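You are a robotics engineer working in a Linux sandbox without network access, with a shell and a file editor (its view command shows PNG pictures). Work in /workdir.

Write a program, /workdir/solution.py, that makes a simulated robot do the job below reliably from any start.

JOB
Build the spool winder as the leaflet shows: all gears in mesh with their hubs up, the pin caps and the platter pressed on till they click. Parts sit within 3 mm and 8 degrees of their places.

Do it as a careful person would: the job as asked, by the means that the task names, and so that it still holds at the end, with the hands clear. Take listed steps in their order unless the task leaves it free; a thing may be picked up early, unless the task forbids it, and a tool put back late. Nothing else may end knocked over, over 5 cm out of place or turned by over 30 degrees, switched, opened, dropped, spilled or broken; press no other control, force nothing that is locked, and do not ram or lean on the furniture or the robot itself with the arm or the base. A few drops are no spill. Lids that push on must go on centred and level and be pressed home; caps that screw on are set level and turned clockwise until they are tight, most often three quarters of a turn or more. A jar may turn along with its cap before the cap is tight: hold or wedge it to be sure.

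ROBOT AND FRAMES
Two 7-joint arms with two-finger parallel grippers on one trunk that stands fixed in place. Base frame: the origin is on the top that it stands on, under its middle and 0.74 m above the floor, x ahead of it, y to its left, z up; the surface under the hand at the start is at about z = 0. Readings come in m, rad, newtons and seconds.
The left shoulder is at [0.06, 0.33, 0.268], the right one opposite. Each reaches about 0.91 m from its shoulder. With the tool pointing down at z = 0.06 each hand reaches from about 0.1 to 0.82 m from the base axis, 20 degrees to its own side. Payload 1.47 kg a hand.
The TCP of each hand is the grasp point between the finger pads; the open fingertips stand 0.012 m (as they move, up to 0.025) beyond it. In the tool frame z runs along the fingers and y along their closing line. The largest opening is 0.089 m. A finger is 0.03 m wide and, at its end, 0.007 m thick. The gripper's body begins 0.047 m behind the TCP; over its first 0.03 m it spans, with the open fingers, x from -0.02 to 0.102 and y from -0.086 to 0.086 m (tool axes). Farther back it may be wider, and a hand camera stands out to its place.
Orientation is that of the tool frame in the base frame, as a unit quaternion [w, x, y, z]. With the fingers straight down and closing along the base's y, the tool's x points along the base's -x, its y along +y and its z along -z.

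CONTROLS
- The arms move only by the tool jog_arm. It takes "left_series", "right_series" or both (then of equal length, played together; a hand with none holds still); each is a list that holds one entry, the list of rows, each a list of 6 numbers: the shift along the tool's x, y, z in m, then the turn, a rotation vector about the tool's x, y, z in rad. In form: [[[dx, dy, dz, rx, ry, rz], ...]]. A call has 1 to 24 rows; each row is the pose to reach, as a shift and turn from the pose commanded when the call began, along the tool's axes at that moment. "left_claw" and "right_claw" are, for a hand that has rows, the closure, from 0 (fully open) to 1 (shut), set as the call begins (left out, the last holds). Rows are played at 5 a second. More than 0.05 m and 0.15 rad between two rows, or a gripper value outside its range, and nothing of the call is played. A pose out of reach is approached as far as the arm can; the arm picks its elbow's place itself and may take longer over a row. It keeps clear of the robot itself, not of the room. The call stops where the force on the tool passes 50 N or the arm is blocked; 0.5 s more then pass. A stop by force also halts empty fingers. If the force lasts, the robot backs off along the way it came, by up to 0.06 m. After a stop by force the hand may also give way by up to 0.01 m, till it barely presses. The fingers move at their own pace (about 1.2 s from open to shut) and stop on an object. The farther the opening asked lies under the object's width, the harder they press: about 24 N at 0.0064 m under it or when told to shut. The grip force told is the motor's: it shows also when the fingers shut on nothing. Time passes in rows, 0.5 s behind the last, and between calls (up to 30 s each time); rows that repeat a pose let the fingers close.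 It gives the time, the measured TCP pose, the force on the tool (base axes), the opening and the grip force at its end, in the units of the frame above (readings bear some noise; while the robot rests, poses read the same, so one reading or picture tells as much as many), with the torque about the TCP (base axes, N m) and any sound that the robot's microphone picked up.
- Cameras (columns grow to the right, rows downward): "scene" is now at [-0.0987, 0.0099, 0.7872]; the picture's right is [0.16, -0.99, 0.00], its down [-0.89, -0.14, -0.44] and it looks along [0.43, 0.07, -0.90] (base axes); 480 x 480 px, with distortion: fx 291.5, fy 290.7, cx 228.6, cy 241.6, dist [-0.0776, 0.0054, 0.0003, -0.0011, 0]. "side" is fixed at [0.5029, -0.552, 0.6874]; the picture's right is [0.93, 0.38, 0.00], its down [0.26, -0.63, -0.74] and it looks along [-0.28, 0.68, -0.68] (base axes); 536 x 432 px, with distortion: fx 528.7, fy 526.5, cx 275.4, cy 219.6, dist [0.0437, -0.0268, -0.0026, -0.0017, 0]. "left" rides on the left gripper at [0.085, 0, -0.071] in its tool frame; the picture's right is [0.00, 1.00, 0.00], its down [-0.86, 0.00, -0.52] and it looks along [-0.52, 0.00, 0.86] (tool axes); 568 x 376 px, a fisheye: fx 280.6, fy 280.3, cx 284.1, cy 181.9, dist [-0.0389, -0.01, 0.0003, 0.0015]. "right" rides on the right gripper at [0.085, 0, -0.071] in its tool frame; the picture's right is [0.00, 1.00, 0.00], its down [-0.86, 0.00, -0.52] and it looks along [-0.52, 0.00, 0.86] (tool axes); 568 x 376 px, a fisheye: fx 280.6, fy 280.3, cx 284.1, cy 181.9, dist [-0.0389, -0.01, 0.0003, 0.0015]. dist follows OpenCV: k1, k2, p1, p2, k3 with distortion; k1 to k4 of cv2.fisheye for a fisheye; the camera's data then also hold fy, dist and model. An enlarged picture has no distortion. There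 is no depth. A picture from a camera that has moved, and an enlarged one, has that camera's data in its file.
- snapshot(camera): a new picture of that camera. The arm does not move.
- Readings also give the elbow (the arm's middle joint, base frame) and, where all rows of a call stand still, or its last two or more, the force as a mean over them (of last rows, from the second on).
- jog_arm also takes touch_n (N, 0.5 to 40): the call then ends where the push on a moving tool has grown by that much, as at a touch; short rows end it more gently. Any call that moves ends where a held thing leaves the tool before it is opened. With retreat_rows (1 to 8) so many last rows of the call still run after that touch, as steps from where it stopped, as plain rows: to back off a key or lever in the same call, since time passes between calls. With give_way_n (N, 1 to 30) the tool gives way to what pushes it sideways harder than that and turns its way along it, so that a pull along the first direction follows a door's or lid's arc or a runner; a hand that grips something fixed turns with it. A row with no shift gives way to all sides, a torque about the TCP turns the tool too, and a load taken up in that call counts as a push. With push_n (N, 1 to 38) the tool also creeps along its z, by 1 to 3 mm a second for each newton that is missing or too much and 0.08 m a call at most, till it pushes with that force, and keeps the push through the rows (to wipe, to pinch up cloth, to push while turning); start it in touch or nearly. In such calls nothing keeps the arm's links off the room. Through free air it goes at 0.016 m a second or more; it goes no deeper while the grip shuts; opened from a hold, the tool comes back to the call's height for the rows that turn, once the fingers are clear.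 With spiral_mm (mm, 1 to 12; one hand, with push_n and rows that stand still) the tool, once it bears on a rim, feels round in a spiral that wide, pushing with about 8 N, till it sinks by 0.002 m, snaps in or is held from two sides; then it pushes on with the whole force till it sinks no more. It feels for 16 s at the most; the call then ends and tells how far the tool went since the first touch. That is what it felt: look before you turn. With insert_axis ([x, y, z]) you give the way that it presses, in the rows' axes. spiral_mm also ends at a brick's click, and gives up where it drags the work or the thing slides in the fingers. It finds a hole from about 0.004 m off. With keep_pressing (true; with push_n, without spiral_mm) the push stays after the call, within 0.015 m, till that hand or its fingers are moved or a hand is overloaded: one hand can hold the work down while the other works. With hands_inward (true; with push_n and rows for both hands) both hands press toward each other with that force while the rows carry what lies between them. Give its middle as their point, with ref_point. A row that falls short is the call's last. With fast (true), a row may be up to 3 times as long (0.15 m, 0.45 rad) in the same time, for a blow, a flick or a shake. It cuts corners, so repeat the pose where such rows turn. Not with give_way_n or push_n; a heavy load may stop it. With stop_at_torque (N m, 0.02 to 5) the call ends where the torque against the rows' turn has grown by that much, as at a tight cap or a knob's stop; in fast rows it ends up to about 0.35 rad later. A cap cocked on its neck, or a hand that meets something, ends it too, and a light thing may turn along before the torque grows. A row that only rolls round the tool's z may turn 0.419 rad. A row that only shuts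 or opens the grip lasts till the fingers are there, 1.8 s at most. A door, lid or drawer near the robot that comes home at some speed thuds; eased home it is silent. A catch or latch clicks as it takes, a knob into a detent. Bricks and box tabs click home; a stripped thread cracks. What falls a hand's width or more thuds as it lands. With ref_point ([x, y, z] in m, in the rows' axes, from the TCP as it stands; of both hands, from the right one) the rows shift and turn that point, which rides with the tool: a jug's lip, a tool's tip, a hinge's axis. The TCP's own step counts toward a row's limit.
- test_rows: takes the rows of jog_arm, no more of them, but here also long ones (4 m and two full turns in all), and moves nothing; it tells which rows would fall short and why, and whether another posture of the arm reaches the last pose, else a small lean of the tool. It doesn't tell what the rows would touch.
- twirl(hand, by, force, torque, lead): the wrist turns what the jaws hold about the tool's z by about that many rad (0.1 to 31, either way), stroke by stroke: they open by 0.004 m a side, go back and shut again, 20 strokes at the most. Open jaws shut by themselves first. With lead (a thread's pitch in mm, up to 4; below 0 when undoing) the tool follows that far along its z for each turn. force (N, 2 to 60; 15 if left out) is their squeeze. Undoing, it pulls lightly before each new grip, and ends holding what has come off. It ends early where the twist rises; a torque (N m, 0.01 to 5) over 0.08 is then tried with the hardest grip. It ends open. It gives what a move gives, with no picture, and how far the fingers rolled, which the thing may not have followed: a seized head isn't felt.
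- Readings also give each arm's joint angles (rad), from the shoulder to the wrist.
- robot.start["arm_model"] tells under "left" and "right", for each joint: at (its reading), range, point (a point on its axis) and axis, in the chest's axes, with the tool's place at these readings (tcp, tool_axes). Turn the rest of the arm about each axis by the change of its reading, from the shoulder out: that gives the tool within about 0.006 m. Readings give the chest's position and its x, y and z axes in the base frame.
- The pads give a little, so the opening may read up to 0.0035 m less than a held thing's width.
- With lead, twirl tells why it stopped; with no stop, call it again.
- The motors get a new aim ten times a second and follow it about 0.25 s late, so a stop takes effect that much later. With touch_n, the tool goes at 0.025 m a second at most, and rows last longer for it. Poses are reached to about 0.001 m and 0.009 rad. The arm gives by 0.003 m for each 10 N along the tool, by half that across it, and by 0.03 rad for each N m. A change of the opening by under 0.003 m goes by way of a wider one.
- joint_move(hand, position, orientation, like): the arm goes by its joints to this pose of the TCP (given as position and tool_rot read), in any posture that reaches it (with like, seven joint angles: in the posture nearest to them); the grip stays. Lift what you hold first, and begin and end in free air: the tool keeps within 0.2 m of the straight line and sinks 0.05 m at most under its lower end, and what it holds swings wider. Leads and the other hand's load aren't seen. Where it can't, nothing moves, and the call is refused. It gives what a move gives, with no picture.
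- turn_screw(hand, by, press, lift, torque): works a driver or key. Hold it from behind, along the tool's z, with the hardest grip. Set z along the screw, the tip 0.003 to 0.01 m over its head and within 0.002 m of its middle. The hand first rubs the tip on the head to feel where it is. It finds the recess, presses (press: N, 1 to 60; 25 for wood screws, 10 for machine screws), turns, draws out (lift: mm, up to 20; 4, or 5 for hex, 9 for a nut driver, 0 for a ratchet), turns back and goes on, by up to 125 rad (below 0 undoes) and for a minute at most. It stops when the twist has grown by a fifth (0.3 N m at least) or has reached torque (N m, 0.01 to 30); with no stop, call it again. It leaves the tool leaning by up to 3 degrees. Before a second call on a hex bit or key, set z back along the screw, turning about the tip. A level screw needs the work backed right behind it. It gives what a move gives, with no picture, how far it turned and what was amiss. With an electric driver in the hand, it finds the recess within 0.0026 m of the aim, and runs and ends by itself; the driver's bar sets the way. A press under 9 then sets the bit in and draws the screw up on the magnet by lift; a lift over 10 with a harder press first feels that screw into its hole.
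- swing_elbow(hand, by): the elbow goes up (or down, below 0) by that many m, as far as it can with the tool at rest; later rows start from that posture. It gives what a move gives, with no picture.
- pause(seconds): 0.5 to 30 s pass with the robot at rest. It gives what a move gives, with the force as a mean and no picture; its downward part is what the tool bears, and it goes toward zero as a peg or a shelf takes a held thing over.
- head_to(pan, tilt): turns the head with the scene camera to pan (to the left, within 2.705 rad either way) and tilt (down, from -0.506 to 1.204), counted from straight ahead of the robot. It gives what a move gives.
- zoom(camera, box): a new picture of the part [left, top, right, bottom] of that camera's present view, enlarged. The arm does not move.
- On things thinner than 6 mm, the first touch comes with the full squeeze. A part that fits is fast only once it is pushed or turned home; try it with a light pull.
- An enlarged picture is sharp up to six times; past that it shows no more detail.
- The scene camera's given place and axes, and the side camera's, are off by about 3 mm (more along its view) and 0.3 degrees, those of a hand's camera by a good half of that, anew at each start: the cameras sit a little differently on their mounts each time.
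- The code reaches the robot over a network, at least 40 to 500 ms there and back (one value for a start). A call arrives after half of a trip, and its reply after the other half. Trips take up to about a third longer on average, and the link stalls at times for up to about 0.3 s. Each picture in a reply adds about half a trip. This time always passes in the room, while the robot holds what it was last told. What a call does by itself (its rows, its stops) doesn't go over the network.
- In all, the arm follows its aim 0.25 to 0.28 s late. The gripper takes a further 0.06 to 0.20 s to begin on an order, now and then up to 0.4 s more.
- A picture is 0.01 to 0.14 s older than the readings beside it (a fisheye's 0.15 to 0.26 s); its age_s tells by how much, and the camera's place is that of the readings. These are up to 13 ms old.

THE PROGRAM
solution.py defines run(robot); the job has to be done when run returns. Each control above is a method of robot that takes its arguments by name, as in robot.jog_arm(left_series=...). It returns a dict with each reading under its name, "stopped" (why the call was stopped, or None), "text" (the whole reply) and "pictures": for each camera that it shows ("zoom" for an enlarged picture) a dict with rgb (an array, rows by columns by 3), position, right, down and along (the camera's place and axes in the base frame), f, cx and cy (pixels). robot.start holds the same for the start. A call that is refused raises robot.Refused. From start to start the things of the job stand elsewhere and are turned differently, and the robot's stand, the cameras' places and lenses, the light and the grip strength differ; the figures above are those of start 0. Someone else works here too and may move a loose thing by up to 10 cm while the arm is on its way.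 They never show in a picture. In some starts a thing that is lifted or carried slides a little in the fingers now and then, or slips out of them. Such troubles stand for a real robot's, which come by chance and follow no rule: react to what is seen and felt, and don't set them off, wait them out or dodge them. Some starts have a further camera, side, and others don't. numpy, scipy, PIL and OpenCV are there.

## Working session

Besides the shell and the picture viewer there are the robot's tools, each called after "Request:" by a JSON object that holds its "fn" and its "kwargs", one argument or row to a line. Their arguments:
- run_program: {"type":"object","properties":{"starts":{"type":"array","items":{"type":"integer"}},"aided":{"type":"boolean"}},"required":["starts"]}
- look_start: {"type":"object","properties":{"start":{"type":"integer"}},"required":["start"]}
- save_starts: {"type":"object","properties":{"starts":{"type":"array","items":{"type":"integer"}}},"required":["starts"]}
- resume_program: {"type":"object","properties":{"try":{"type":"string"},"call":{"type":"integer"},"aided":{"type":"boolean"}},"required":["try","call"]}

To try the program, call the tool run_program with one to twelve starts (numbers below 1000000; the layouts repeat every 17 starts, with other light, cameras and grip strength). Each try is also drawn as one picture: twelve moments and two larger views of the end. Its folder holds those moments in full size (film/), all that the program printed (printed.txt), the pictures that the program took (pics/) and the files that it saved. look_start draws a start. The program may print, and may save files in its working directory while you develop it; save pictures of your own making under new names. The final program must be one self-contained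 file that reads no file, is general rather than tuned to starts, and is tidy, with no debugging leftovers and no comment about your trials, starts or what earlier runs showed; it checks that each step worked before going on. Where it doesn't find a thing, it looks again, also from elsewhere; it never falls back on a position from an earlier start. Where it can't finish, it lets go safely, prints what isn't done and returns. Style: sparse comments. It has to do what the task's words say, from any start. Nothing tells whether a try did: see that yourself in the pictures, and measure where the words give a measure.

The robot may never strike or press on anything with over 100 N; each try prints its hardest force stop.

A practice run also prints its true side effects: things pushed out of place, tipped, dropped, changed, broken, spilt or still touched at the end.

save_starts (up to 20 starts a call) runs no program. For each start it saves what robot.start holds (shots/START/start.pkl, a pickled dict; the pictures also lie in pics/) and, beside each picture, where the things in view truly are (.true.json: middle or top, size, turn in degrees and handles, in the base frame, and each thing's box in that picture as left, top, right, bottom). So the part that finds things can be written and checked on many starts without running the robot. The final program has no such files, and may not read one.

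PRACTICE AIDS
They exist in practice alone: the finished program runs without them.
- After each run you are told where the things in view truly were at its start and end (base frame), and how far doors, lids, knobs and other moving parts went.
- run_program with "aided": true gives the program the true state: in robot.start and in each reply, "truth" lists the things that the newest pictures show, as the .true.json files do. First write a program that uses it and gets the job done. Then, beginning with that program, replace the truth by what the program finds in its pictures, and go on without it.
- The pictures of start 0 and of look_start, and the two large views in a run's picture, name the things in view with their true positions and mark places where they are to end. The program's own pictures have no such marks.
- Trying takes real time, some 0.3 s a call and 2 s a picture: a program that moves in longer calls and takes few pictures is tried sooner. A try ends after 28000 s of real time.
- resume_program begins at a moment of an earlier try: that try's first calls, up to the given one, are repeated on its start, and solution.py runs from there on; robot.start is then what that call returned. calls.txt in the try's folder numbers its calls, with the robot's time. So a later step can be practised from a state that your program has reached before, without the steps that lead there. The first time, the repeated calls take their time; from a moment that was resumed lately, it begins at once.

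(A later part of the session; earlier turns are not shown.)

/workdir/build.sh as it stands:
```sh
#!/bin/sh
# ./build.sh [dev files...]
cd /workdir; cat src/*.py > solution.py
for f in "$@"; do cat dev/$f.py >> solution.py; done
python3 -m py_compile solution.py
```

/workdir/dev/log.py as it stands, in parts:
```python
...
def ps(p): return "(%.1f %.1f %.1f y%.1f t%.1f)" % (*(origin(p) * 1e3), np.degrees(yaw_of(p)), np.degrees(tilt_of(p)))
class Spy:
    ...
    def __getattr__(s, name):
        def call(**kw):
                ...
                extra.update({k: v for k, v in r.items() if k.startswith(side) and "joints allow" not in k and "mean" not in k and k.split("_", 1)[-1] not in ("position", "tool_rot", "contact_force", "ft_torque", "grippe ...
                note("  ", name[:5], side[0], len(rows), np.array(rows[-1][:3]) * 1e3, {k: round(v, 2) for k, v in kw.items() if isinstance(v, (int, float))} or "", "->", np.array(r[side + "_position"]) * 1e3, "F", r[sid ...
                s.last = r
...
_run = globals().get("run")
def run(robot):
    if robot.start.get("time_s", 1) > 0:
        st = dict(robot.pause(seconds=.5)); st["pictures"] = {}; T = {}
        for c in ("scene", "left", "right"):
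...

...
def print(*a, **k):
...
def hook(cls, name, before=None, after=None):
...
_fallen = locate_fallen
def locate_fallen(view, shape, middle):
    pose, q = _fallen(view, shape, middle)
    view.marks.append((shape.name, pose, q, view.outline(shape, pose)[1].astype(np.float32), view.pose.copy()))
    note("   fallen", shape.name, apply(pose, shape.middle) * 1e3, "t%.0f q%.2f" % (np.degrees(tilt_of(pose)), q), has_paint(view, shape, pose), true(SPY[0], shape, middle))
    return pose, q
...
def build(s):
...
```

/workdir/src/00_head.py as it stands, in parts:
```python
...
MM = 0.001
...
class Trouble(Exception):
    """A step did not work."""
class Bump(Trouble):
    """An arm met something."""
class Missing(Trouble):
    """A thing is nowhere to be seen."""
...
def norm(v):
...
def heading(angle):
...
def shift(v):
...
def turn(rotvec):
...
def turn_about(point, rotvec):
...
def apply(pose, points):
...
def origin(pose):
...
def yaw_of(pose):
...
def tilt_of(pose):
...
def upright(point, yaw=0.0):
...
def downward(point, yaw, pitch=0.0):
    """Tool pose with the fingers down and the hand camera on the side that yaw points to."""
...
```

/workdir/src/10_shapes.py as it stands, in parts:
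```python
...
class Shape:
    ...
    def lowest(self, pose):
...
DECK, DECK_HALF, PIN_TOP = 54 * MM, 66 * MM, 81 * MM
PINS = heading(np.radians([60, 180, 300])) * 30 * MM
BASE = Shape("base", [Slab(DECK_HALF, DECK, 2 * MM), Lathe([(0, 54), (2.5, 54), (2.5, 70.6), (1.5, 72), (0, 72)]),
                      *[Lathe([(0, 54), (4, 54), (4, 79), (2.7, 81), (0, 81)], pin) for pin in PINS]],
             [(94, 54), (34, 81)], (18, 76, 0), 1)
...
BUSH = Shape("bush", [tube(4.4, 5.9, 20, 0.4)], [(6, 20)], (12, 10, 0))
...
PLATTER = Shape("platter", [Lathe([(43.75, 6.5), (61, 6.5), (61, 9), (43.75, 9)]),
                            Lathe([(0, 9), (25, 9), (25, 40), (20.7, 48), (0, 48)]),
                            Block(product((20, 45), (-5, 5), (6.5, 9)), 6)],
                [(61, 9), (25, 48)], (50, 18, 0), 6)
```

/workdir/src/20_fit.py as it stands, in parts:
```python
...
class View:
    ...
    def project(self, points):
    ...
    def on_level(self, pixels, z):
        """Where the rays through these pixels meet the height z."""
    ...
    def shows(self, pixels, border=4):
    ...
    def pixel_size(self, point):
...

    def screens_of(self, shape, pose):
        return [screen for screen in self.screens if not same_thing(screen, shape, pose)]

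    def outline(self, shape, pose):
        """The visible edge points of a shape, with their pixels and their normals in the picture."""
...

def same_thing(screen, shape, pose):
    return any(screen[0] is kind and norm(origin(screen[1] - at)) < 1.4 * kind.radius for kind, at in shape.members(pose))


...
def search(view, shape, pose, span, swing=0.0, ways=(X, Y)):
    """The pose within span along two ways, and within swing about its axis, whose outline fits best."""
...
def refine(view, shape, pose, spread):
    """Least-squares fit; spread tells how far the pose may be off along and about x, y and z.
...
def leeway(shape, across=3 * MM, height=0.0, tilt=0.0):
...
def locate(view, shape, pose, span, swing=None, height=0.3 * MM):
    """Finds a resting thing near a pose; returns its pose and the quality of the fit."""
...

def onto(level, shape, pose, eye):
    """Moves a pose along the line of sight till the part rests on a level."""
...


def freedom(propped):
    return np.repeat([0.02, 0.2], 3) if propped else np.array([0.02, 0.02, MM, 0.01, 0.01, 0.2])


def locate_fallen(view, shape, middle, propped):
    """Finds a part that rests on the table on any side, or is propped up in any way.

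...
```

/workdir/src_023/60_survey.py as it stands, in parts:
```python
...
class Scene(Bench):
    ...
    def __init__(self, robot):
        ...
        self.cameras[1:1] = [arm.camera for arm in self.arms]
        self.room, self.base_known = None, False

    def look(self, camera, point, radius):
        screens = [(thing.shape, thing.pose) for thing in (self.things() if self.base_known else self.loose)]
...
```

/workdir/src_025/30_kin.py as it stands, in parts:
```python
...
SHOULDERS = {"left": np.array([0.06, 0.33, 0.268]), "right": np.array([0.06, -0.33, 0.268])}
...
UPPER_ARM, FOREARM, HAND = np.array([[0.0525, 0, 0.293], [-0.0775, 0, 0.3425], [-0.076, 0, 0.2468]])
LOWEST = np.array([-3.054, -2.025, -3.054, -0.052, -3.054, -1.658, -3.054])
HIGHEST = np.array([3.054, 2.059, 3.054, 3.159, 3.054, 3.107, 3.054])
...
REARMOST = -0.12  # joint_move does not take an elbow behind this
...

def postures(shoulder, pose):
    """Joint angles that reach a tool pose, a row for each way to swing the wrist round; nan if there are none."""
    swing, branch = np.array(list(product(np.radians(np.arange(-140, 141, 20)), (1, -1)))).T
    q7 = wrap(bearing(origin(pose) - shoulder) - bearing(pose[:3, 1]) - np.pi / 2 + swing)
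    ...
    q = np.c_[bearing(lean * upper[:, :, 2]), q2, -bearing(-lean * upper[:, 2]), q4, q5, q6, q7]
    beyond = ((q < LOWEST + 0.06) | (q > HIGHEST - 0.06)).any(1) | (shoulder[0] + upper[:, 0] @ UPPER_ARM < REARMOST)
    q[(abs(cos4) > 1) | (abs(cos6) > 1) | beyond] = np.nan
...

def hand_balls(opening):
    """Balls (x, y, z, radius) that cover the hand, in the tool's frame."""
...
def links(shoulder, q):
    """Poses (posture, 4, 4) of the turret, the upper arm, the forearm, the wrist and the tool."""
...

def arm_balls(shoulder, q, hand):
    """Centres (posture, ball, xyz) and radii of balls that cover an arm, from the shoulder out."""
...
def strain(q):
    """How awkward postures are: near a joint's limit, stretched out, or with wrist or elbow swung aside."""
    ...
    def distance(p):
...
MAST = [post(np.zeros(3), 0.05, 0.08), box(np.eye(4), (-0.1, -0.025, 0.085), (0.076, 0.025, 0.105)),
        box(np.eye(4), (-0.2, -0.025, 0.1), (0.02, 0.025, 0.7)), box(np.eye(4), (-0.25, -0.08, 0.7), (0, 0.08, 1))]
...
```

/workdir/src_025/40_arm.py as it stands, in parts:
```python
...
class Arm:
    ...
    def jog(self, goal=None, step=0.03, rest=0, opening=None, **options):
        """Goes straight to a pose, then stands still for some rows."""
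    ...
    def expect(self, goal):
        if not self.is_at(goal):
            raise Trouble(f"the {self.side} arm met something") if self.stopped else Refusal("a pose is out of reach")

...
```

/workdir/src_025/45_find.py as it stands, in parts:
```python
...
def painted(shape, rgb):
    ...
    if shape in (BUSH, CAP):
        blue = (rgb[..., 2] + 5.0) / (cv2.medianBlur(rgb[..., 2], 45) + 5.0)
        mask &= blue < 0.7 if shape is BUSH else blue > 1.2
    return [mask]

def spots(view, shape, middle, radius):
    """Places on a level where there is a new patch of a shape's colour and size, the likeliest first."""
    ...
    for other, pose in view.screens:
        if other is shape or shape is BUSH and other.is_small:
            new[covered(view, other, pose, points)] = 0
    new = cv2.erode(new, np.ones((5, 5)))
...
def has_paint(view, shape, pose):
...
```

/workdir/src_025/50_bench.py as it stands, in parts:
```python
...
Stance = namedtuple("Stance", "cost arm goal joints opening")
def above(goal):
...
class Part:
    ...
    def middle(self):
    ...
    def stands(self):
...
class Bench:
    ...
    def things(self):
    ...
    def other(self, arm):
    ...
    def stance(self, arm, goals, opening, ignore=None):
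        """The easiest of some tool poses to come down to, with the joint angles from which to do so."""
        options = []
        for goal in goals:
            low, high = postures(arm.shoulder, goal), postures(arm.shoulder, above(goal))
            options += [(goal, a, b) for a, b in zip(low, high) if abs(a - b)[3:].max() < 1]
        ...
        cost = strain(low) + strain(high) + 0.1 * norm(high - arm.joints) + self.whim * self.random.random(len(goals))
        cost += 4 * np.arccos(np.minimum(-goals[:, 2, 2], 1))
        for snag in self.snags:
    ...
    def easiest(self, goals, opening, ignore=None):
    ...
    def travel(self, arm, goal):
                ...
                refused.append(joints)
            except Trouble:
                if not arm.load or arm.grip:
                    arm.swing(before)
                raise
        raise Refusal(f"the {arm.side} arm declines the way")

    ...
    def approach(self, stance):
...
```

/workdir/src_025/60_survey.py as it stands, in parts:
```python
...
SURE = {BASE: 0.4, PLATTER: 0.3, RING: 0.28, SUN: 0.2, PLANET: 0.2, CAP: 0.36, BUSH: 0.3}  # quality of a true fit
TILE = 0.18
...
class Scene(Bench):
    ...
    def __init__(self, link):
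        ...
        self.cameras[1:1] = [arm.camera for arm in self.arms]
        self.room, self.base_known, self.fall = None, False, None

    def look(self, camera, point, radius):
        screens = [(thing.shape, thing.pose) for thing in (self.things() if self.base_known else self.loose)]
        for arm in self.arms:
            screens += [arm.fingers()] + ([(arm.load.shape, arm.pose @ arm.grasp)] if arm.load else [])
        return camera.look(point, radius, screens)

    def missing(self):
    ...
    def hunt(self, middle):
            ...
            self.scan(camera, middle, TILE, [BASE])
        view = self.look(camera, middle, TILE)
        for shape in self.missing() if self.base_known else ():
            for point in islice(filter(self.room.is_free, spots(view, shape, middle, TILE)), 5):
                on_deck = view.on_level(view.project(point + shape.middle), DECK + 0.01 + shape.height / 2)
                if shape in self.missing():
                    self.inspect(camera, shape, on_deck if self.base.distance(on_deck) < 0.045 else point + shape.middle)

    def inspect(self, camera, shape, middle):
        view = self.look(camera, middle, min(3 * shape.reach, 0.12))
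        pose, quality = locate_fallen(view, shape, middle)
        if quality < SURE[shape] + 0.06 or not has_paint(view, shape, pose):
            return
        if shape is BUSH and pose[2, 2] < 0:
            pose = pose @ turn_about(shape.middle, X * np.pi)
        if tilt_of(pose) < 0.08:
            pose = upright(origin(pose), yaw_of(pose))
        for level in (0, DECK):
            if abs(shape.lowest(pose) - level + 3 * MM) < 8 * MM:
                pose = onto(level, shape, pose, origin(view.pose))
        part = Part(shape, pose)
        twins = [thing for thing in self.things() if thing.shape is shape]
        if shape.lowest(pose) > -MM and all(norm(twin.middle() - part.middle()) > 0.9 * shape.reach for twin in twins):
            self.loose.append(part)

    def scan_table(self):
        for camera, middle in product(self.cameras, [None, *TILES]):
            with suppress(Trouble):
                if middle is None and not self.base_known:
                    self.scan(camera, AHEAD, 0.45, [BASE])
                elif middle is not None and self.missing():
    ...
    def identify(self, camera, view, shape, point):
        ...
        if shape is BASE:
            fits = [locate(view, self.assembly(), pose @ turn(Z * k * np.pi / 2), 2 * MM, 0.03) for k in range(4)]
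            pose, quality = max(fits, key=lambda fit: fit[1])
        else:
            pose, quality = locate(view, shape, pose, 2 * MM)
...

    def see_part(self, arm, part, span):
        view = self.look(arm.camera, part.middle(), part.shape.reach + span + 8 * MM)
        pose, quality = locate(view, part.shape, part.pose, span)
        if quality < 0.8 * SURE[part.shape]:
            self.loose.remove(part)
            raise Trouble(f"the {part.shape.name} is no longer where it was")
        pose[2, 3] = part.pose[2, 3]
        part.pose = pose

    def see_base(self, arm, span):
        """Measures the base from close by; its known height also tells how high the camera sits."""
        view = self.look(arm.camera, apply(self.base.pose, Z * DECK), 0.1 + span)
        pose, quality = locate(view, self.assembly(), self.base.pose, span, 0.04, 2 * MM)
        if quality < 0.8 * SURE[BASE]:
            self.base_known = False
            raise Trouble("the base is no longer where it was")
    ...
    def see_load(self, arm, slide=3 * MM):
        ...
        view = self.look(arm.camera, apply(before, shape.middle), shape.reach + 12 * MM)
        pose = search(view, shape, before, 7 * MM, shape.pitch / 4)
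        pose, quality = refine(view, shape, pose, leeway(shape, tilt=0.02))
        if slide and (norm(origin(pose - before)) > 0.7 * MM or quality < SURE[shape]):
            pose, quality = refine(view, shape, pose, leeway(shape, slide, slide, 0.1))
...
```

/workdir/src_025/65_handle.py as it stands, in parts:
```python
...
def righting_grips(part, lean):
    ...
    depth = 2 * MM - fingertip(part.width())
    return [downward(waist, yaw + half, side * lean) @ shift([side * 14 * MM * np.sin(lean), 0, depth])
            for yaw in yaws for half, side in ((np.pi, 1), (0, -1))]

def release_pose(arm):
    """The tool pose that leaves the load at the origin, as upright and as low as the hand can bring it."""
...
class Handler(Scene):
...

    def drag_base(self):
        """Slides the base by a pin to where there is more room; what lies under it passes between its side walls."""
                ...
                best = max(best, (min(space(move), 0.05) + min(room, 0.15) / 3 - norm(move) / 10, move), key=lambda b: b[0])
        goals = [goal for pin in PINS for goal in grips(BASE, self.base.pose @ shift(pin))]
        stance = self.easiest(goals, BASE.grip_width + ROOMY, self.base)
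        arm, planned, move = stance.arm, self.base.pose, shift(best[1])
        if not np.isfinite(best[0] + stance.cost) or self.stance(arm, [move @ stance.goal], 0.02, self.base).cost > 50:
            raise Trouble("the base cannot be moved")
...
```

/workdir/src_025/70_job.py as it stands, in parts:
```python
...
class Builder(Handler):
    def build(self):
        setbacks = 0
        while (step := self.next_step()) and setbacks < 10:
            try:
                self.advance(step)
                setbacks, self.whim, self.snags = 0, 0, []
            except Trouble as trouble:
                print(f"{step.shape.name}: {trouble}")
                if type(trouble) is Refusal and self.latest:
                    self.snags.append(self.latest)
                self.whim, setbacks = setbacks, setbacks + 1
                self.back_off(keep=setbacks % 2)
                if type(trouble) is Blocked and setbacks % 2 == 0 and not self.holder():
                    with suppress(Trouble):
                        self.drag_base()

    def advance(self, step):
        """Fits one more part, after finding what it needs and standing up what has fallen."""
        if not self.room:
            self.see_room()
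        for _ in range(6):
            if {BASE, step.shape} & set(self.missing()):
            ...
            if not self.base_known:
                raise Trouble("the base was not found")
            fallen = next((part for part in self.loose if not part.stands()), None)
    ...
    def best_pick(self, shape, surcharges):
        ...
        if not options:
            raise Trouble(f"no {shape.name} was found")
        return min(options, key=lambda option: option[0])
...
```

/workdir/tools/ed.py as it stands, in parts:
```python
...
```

```bash
cd /workdir/tools && python3 - <<'E'
from ed import *
between('20','    def screens_of(','def same_thing','''    def outline(self, shape, pose, whole=False):
        """The visible edge points of a shape, with their pixels and their normals in the picture."""
        edges = shape.edges(pose, origin(self.pose), [s for s in self.screens if not (whole or same_thing(s, shape, pose))])
        pixels = self.project(apply(pose, edges[:, :3]))
        ahead = self.project(apply(pose, edges[:, :3] + 0.1 * MM * edges[:, 3:])) - pixels
        normals = ahead[:, ::-1] * [1, -1] / (norm(ahead)[:, None] + 1e-12)
        seen = np.flatnonzero(self.shows(pixels) | whole)
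        if tilt_of(pose) > 0.2:  # rims that show edge-on fall on one line, which is to count once
            cells = np.round(pixels[seen] * self.pixel_size(origin(pose)) / shape.step)
            seen = seen[np.unique(cells @ (1, 1j), return_index=True)[1]]
        return edges[seen, :3], pixels[seen], normals[seen]

    def exposure(self, shape, pose):
        """The share of a shape's outline that is neither hidden by others nor outside the picture."""
        return len(self.outline(shape, pose)[0]) / max(len(self.outline(shape, pose, whole=True)[0]), 1)


''')
sub('20','MM, 0.01, 0.01, 0.2]','MM, 0.02, 0.02, 0.2]')
sub('45','''        blue = (rgb[..., 2] + 5.0) / (cv2.medianBlur(rgb[..., 2], 45) + 5.0)
        mask &= blue < 0.7 if shape is BUSH else blue > 1.2
''','''        blue, usual = rgb[..., 2] + 5.0, cv2.medianBlur(rgb[..., 2], 45) + 5.0
        broad = cv2.morphologyEx(blue, cv2.MORPH_OPEN, cv2.getStructuringElement(cv2.MORPH_ELLIPSE, (29, 29)))
        mask &= blue < 0.7 * usual if shape is BUSH else blue > 1.2 * np.maximum(usual, broad)
''')
sub('45','''        if other is shape or shape is BUSH and other.is_small:
''','''        if other is shape or shape is BUSH and (other.is_small or other.name == "fingers"):
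''')

# kinematics
sub('30','''def postures(shoulder, pose):
    """Joint angles that reach a tool pose, a row for each way to swing the wrist round; nan if there are none."""
''','''def within_limits(q):
    return ((q > LOWEST + 0.06) & (q < HIGHEST - 0.06)).all(1)


def postures(shoulder, pose):
    """Joint angles that reach a tool pose, a row for each way to swing the wrist round."""
''')
between('30','    beyond = ((q < LOWEST','def hand_balls','''    return q[(abs(cos4) < 1) & (abs(cos6) < 1) & within_limits(q) & (shoulder[0] + upper[:, 0] @ UPPER_ARM > REARMOST)]


''')
sub('30','''def arm_balls(''','''def jogged(shoulder, q, points):
    """The postures in which straight moves of the TCP to some points end, and whether each can be relied on."""
    start = q
    for steps_left in (5, 4, 3, 2, 1, 1):
        frames = links(shoulder, q)[..., :3, :]
        axes, tcp = frames[[0, 0, 1, 2, 2, 3, 4], ..., [2, 1, 2, 1, 2, 1, 2]], frames[-1, ..., 3]
        jacobian = np.dstack([np.cross(axes, tcp - frames[[0, 0, 0, 2, 3, 3, 4], ..., 3]), axes]).transpose(1, 2, 0)
        q = q + np.einsum("nij,nj->ni", np.linalg.pinv(jacobian)[..., :3], points - tcp) / steps_left
    return q, within_limits(q) & (norm(points - tcp) < 5 * MM) & (abs(q - start) < [0.4, 1, 0.4, 1, 1, 1, 1]).all(1)


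def arm_balls(''')
between('50','''        options = []
        for goal in goals:
''','''        cost += 4 * np.arccos''','''        options = [(goal, q) for goal in goals for q in postures(arm.shoulder, above(goal))]
        if not options:
            return Stance(np.inf, arm, None, None, opening)
        goals, high = map(np.array, zip(*options))
        low, sound = jogged(arm.shoulder, high, goals[:, :3, 3])
        cost = np.full(len(goals), np.inf)
        cost[sound] = strain(low[sound]) + strain(high[sound])
        cost += 0.1 * norm(high - arm.joints) + self.whim * self.random.random(len(goals))
''')
sub('40','raise Trouble(f"the {self.side} arm met something")','raise Bump(f"the {self.side} arm met something")')
sub('50','''            except Trouble:
                if not arm.load or arm.grip:
                    arm.swing(before)
                raise
''','''            except Bump:
                arm.swing(before)
                raise
''')
E
time python3 plan.py
```

```text
0 8s sun:L4>L4 bush:R9(4)>R6 bush:R14>R6 bush:L3/16>L3/16 bush:R7>R7 plan:R5>R4 plan:R5>R4 plan:L6>L7 cap:R7>R4 cap:R8>R4 cap:R11>R4 ring:R4>R2 plat:L5>L2
1 10s sun:L4>L3 bush:L7>L6 bush:L17q-2.7(7)>L6(7) bush:L18q-2.7(7)>L7(7) plan:L5>L4 plan:L6>L6 plan:R2/16>R2/16 plan:L6>L5 cap:L7>L4 cap:L7>L4 cap:R4/16(4)>R7/16 cap:L7>L4 ring:L10q-2.7(7)>L2(7) plat:L2>L1
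2 7s sun:R5>R3 bush:R7>R6 bush:R8>R7 bush:R14/32>R4/32 bush:R8>R7 plan:R5>R4 plan:R5>R7 plan:R10>R6 cap:R7>R4 cap:R7>R4 cap:R9>R5 ring:R9q-0.9>R2(4) plat:L4>L3
3 6s sun:R10(5)>R8 bush:L8>L6 bush:L9>L7 bush:R10>R9 plan:L5>L5 plan:L7>L8 plan:R9>R9 cap:L7>L4 cap:L9>L5 cap:R9>R6 ring:L6(4)>L2 plat:L8>L3
4 8s sun:L5>L6 bush:R7>R6 bush:R7>R6 bush:R10>R6 plan:R5>R6 plan:R5>R6 plan:R6>R7 cap:R7>R4 cap:R8>R4 cap:R11q-0.6>R4 ring:L4/32>L3/32 ring:R2>R2 plat:L4>L3
5 14s sun:L3>L5 bush:L6>L6 bush:L7>L6 bush:L11>L6 plan:L5>L6 plan:R3/16(5)>R2/16 plan:L5>L5 plan:R2/16>R2/16 plan:L5>L6 cap:L8>L4 cap:R5/16(4)>R7/16 cap:L7>L4 cap:R5/16(4)>R7/16 cap:L7>L4 ring:L10q-2.7(9)>L2(8) plat:L1>L1
6 8s sun:R4>R3 bush:L7>L6 bush:R7>R6 bush:R4/32>R4/32 bush:L7>L7 plan:L5>L6 plan:R5>R6 plan:R8>R5 cap:L7>L4 cap:L7>L4 cap:R8>R5 ring:L10>L2 plat:L2>L1
7 9s sun:R7>R6 bush:R7>R6 bush:R8>R7 bush:R11>R8 plan:R5>R6 plan:R7>R5 plan:L5/32>L3/32 plan:R7>R7 cap:R7>R4 cap:R8>R5 cap:R14>R6 ring:R8q-0.9(4)>R2 plat:R2/16>R2/16 plat:R2>R2
8 7s sun:R3/16(4)>R2/16 sun:L11>L12q-2.7(7) bush:L14(7)>L13q-2.7(7) bush:L14(7)>L13q-2.7(7) bush:L19(7)>L18q-2.6(7) plan:L12(7)>L13q-2.7(7) plan:L12(7)>L13q-2.7(7) plan:L19(7)>L16q-2.6(7) cap:L14(7)>L11q-2.7(7) cap:L14(7)>L11q-2.7(7) cap:L25(8)>L15q-2.7(8) ring:L9(7)>L9q-2.6(7) plat:L9(7)>L9q-2.7(7)
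9 6s sun:L7>L3 bush:L7>L6 bush:R7>R6 bush:R7>R6 plan:R5>R4 plan:L5>L6 plan:R11(4)>R5 cap:L7>L4 cap:R7>R4 cap:R8>R4 ring:R10q-1.0(4)>R2 plat:L3>L2
10 7s sun:R11(5)>R3 bush:R7>R6 bush:R7>R6 bush:R16>R6 plan:R5>R4 plan:R5>R6 plan:R7>R5 cap:R7>R4 cap:R7>R4 cap:R8>R4 ring:R5/32>R3/32 ring:R2>R2 plat:L6>L2
11 5s sun:R11(4)>R3 bush:R7>R6 bush:R8>R6 bush:L14>L7 plan:R5>R6 plan:L6>L7 plan:R6>R5 cap:R7>R4 cap:R8>R4 cap:R8>R5 ring:L8>L2 plat:L2>L2
12 10s sun:R4>R3 bush:R6>R6 bush:R8>R6 bush:R8>R7 plan:R5>R4 plan:R6>R4 plan:L2/16>L2/16 plan:R6>R7 cap:R7>R4 cap:R7>R4 cap:L3>L6 cap:R7>R4 ring:R4>R1 plat:R3/16>R2/16 plat:R1>R1
13 7s sun:L8>L10 bush:R8>R7 bush:L9>L8 bush:R10>R9q-0.6 plan:R7>R8 plan:L7>L8 plan:R4/32>R4/32 plan:R8>R8q-0.6 cap:L8(4)>L5 cap:R9>R5 cap:L14(4)>L11q-2.6(7) ring:L10q-2.7>L3(7) plat:L4>L4
14 7s sun:R4/32>R4/32 sun:L4>L3 bush:L7>L6 bush:L7>L6 bush:L7>L7 plan:L5>L4 plan:R5>R6 plan:R6>R7 cap:R7>R4 cap:L7>L4 cap:L7>L5 ring:R4(4)>R1 plat:L2>L1
15 5s sun:R5>R4 bush:R7>R6 bush:R8>R7 bush:R10>R8 plan:R5>R6 plan:R6>R6 plan:R8>R7 cap:R7>R4 cap:R8>R5 cap:R10>R6 ring:R9q-0.9(4)>R2(4) plat:L9>L8q2.6(7)
16 8s sun:R4>R5 bush:R7>R6 bush:R7>R6 bush:L11>L10 plan:R5(4)>R4 plan:R5>R6 plan:R10>R7 cap:R7>R4 cap:R7>R4 cap:R11>R5 ring:L4/32>L3/32 ring:R2>R2 plat:L10>L4
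real	1m11.687s
user	2m12.663s
sys	0m0.942s
```

```bash
cd /workdir && grep "== approach" runs/023_start76/log.txt | cut -c1-140 | head -8; cd tools && python3 - <<'E'
from ed import *
between('60','''        view = self.look(camera, middle, TILE)
        for shape in self.missing() if''','''    def scan_table''','''        view = self.look(camera, middle, TILE)
        for shape in self.missing() if self.base_known else ():
            for point in islice(filter(self.room.is_free, spots(view, shape, middle, TILE)), 5):
                if shape in self.missing():
                    self.inspect(camera, shape, point + shape.middle)

    def inspect(self, camera, shape, middle):
        """Takes in a part that shows at a point of the table: it may rest there, lean on something or lie on the base."""
        view = self.look(camera, middle, min(3.3 * shape.reach, 0.12))
        raised = view.on_level(view.project(middle), DECK + 0.01 + shape.height / 2)
        pose, quality = locate_fallen(view, shape, middle, propped=False)
        if quality < SURE[shape] + 0.15:
            other = locate_fallen(view, shape, raised if self.base.distance(raised) < 0.045 else middle, propped=True)
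            pose, quality = max((pose, quality), (other[0], other[1] - 0.07), key=lambda fit: fit[1])
        if quality < SURE[shape] + 0.04 or not has_paint(view, shape, pose):
            return
        if shape is BUSH and pose[2, 2] < 0:
            pose = pose @ turn_about(shape.middle, X * np.pi)
        if tilt_of(pose) < 0.08:
            pose = upright(origin(pose), yaw_of(pose))
        for level in (0, DECK):
            if abs(shape.lowest(pose) - level + 3 * MM) < 8 * MM:
                pose = onto(level, shape, pose, origin(view.pose))
        part = Part(shape, pose)
        twins = [thing for thing in self.things() if thing.shape is shape]
        if shape.lowest(pose) > -MM and all(norm(twin.middle() - part.middle()) > 0.9 * shape.reach for twin in twins):
            self.loose.append(part)

''')
between('60','''    def see_part(''','''    def see_base(''','''    def see_part(self, arm, part, span):
        shape = part.shape
        view = self.look(arm.camera, part.middle(), shape.reach + span + 8 * MM)
        spread = leeway(shape, height=0.3 * MM) if part.stands() else freedom(shape.lowest(part.pose) > 3 * MM) / 2
        pose, quality = track(view, shape, part.pose, span, shape.pitch / 2, spread)
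        if quality < 0.8 * SURE[shape]:
            self.loose.remove(part)
            self.doubts.append(origin(part.pose))
            self.fall = None if part.stands() else part.pose
            raise Trouble(f"the {shape.name} is no longer where it was")
        if part.stands():
            pose[2, 3] = part.pose[2, 3]
        part.pose = pose

''')
sub('60','''        pose = search(view, shape, before, 7 * MM, shape.pitch / 4)
        pose, quality = refine(view, shape, pose, leeway(shape, tilt=0.02))
''','''        pose, quality = track(view, shape, before, 7 * MM, shape.pitch / 4, leeway(shape, tilt=0.02))
''')
sub('20','''def onto(''','''def track(view, shape, pose, span, swing, spread):
    """The best fit of a thing that has stayed where it was, or moved a little, or moved by up to span."""
    starts = [pose, *(search(view, shape, pose, reach, swing) for reach in (span / 3, span))]
    return best_fit(refine(view, shape, start, spread) for start in starts)


def best_fit(fits):
    return max(fits, key=lambda fit: fit[1])


def onto(''')
sub('60','''max((pose, quality), (other[0], other[1] - 0.07), key=lambda fit: fit[1])''','''best_fit([(pose, quality), (other[0], other[1] - 0.07)])''')
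sub('60','''            fits = [locate(view, self.assembly(), pose @ turn(Z * k * np.pi / 2), 2 * MM, 0.03) for k in range(4)]
            pose, quality = max(fits, key=lambda fit: fit[1])
''','''            turned = [pose @ turn(Z * k * np.pi / 2) for k in range(4)]
            pose, quality = best_fit(locate(view, self.assembly(), start, 2 * MM, 0.03) for start in turned)
''')
sub('60','''        self.room, self.base_known, self.fall = None, False, None
''','''        self.room, self.base_known = None, False
        self.fall, self.doubts = None, []  # where a part last fell, and where parts were sought in vain
''')
E
sed -n '/def survey/,/def hunt/p' ../src/60_survey.py
```

```text
  27     7 == approach left  13.3 (62.4 142.7 35.1 y45.0 t180.0) [-0.46 -0.61 -0.75  2.62  2.68 -1.04  1.5 ]
  42    46 == approach left load 11.5 (226.4 363.5 88.8 y109.0 t179.7) [-0.83 -0.65  0.67  2.67 -2.7  -1.05  0.74]
  68    84 == approach left  0.9 (402.0 80.7 34.2 y-75.0 t180.0) [-0.63 -0.08  0.    2.31  0.    0.91  0.68]
  82   106 == approach left load 13.0 (244.0 339.8 89.1 y120.2 t179.1) [-1.06 -0.6   0.75  2.62 -2.68 -1.05  0.4 ]
 100   133 == approach left  1.1 (511.8 354.6 34.2 y-75.0 t180.0) [ 0.05  0.01 -0.    2.2   0.    0.93  1.36]
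 114   154 == approach left load 14.0 (244.4 393.9 87.7 y-119.7 t179.5) [-0.82 -0.6   0.81  2.6  -2.66 -1.04 -1.41]
 134   182 == approach left  1.7 (355.6 289.0 34.2 y105.0 t180.0) [-0.14 -0.53  0.    2.71  0.    0.97 -1.97]
 148   203 == approach left load 20.0 (197.4 369.0 87.6 y0.6 t179.6) [-1.   -0.92  0.68  2.79 -2.57 -1.21  2.36]
    def survey(self):
        """Looks for what is missing: from afar, then with the arms drawn back, then from close by.

        A part that fell is only looked for from close by, where it shows which way up it lies.
        """
        fall, self.fall = None if self.fall is None else origin(self.fall) * (1, 1, 0), None
        if fall is None:
            self.scan_table()
        if fall is None and self.missing():
            self.stand_back()
            for arm, opening in zip(self.arms, (WIDEST, 0)):
                if not arm.load:
                    arm.jog(opening=opening)
            self.scan_table()
        places = [origin(self.base.pose), *TILES] if self.base else TILES
        for middle in places if fall is None else sorted([fall, *places], key=lambda place: norm(place - fall)):
            if self.missing():
                with suppress(Refusal):
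                    self.hunt(middle)

    def hunt(self, middle):
```

```bash
cd /workdir/tools && python3 - <<'E'
from ed import *
sub('60','''            self.doubts.append(origin(part.pose))
            self.fall = None if part.stands() else part.pose
''','''            if not part.stands() or any(norm(doubt - part.middle()) < 0.02 for doubt in self.doubts):
                self.fall = part.pose
            self.doubts.append(part.middle())
''')
between('65','''    return [downward(waist, yaw + half''','''def release_pose''','''    return [downward(waist, yaw + np.pi, lean) @ shift([14 * MM * np.sin(lean), 0, depth]) for yaw in yaws]


''')
between('65','''    def drag_base(self):''','''        goals = [goal for pin in PINS''','''    def way_for_base(self):
        """The slide that best frees the parts near the base; what lies under it passes between its side walls."""
        lying = [(part.middle(), part.shape.radius) for part in self.loose if part.middle()[2] < DECK]
        lying += [(self.base.middle(), DECK_HALF)] * bool(self.missing())
        points, radii = map(np.array, zip(*lying))
        under = self.base.distance(points) < 0
        fixed = [*self.bounds, MAST[0], *map(column, SHOULDERS.values())]
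        options = []
        for way in heading(yaw_of(self.base.pose) + YAWS[::12 if under.any() else 2]):
            for move in np.outer(np.arange(0.02, 0.2, 0.01), way):
                middle, spaces = self.base.middle() + move, self.base.distance(points - move) - radii
                room = min(obstacle(middle) for obstacle in fixed) - BASE.radius
                if min([room, middle[0] - 0.1, *spaces[~under]]) < 5 * MM:
                    break
                options.append((move, np.minimum(spaces, 0.05).sum() + min(room, 0.15) / 3 - norm(move) / 10))
        if not options:
            raise Trouble("the base is hemmed in")
        return shift(best_fit(options)[0])

    def drag_base(self):
        """Slides the base, by a pin, to where there is more room."""
''')
sub('65','''        arm, planned, move = stance.arm, self.base.pose, shift(best[1])
        if not np.isfinite(best[0] + stance.cost) or''','''        arm, planned, move = stance.arm, self.base.pose, self.way_for_base()
        if not np.isfinite(stance.cost) or''')
between('70','''    def build(self):''','''    def advance(''','''    def build(self):
        setbacks = 0
        while (step := self.next_step()) and setbacks < 12:
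            try:
                self.advance(step)
                setbacks, self.whim, self.snags = 0, 0, []
            except Trouble as trouble:
                print(f"{step.shape.name}: {trouble}")
                kind = type(trouble)
                if kind in (Refusal, Bump) and self.latest:
                    self.snags.append(self.latest)
                self.whim, setbacks = setbacks, setbacks + (3 if kind is Missing else 1)
                self.back_off(keep=setbacks % 2)
                if kind in (Blocked, Missing) and setbacks % 2 == 0 and self.base_known and not self.holder():
                    with suppress(Trouble):
                        self.drag_base()
                    self.back_off(keep=False)
        if not step:
            self.centre()

''')
sub('70','raise Trouble("the base was not found")','raise Missing("the base was not found")')
sub('70','raise Trouble(f"no {shape.name} was found")','raise Missing(f"no {shape.name} was found")')
sub('70','''        for arm in self.arms:
            with suppress(Trouble):
                if arm.load and not arm.grip''','''        for arm in self.arms * 2:
            with suppress(Trouble):
                if arm.load and not arm.grip''')
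sub('70','''

def run(robot):''','''
    def centre(self):
        """Ring and platter have some play in the mesh: if they are off the middle, they are slid back by the hub."""
        platter = self.fitted[-1]
        for _ in range(3):
            seat = self.base.pose @ shift(Z * platter.pose[2, 3])
            diagonal = [seat @ turn(Z * np.pi / 4) @ grip for grip in grips(PLATTER, np.eye(4))[::6]]
            stance = self.easiest(diagonal, PLATTER.grip_width + ROOMY)
            self.approach(stance)
            arm = stance.arm
            view = self.see_base(arm, 4 * MM)
            deck = locate(view, BASE, self.base.pose, 2 * MM, 0)[0]
            pose = locate(view, PLATTER, self.base.pose @ platter.pose, 4 * MM)[0]
            off = origin(pose - deck) * (1, 1, 0)
            if norm(off) < HOME / 2:
                return
            arm.move(shift(origin(pose - seat) * (1, 1, 0)) @ stance.goal, step=5 * MM, opening=stance.opening, touch_n=5)
            arm.jog(opening=0)
            arm.jog(shift(-off) @ arm.aim, step=0.5 * MM, rest=2)
            let_go(arm, PLATTER.grip_width)
            rise(arm)


def run(robot):''')
sub('dev/log.py','''.round(1), "TOUCH"''','''.round(2), "TOUCH"''')
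sub('dev/log.py','''def locate_fallen(view, shape, middle):
    pose, q = _fallen(view, shape, middle)''','''def locate_fallen(view, shape, middle, propped):
    pose, q = _fallen(view, shape, middle, propped)''')
sub('dev/log.py','''"t%.0f q%.2f" % (np.degrees(tilt_of(pose)), q)''','''"t%.0f q%.2f %s" % (np.degrees(tilt_of(pose)), q, "P" * propped)''')
E
cd .. && ./build.sh log && cat dev/t.py | head -70
```

```text
def main(robot):
    b = Builder(robot); b.see_room(); b.survey()
    rng = np.random.default_rng(int(abs(b.base.pose[0, 3]) * 1e5))
    for k in (0, 1, 1): b.mount(b.fetch(STEPS[k]), STEPS[k])
    for k, how in ((1, rng.choice(["base", "table"])), (2, "base"), (2, "table"), (2, "table"), (3, "base"), (3, "table"), (3, "table")):
        try:
            step = STEPS[k]; arm = b.fetch(step)
            if how == "base":
                b.approach(b.stance(arm, [p @ inverse(arm.grasp) for p in b.places(step)], .03))
                arm.move(shift([*rng.uniform(-.006, .006, 2), 0]) @ arm.aim)
            else:
                grid = np.array(list(product(np.arange(b.room.near + .08, b.room.far - .07, .02), np.arange(b.room.right + .08, b.room.left - .1, .02), [0])))
                space = np.min([t.distance(grid + Z * .005) for t in b.things()] + [norm(grid - d) for d in DROPS], 0)
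                p = grid[space.argmax()]; DROPS.append(p)
                st = b.stance(arm, [downward(p + Z * .1, y, -1.1) for y in YAWS], .03); b.approach(st); arm.move(st.goal)
                arm.jog(arm.aim @ turn(-Y * rng.uniform(.2, .5)))
            arm.load = None; arm.jog(opening=.06, rest=4); rise(arm)
        except Trouble as e: print(e); b.back_off(False)
    b.stand_back(); robot.snapshot(camera="scene")
    for t in robot.truth:
        sh = NAMES.get(t["name"]); c = np.array(t["centre"])
        if sh and sh.is_small and all(norm(p.middle() - c) > .008 for p in b.things() if p.shape is sh):
            print(t["name"], t["centre"], t["tilt"])
            with suppress(Trouble):
                cam = b.peer_at(c * (1, 1, 0)).camera
                b.look(cam, c, .18); b.look(cam, c, 3 * sh.reach)
DROPS = []
```

```bash
cd /workdir && cat > dev/drop.py <<'E'

# ======== dev: injected drops, a forced drag and an off-centre platter
PLAN = {}
def plan(b):
    if not PLAN:
        rng = np.random.default_rng(int(abs(b.base.pose[0, 3]) * 1e7)); PLAN["rng"] = rng
        for k in rng.choice(6, 3, replace=False): PLAN[STEPS[k].shape] = (rng.choice(["base", "base", "table"]), rng.integers(len(STEPS[k].seats)) + 1)
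        PLAN["drag"] = STEPS[rng.integers(5)] if rng.random() < .5 else None
        PLAN["off"] = heading(rng.uniform(0, 6.28)) * .0025
    return PLAN
def inject(b, arm, where):
    step = b.next_step()
    if arm.load and arm.load.shape is step.shape and plan(b).get(step.shape) == (where, len(b.free_seats(step))):
        del PLAN[step.shape]; load, arm.load = arm.load, None
        arm.move(shift([*PLAN["rng"].uniform(-.012, .012, 2), 0]) @ arm.aim)
        arm.jog(arm.aim @ turn(Y * PLAN["rng"].uniform(-.08, .08)))
        arm.jog(opening=arm.grip + .02, rest=3); arm.jog(opening=0)
        arm.load, arm.grip, arm.stopped = load, 0, "x"
        raise Trouble("INJECTED over " + where)
hook(Builder, "line_up", lambda s, arm, *a: inject(s, arm, "base"))
hook(Builder, "mount", lambda s, arm, *a: inject(s, arm, "table"))
def pre(s, step):
    if s.base_known and not s.missing() and not s.holder() and plan(s)["drag"] is step:
        PLAN["drag"] = None; print("INJECTED drag", ps(s.way_for_base())); s.drag_base()
hook(Builder, "advance", pre)
_insert = insert
def insert(arm, place):
    ok = _insert(arm, place)
    if ok and arm.load.shape is PLATTER and arm.link.clicked: arm.jog(shift(PLAN["off"]) @ arm.aim, step=.0005)
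    return ok
E
./build.sh log drop
```

```text
(no output)
```

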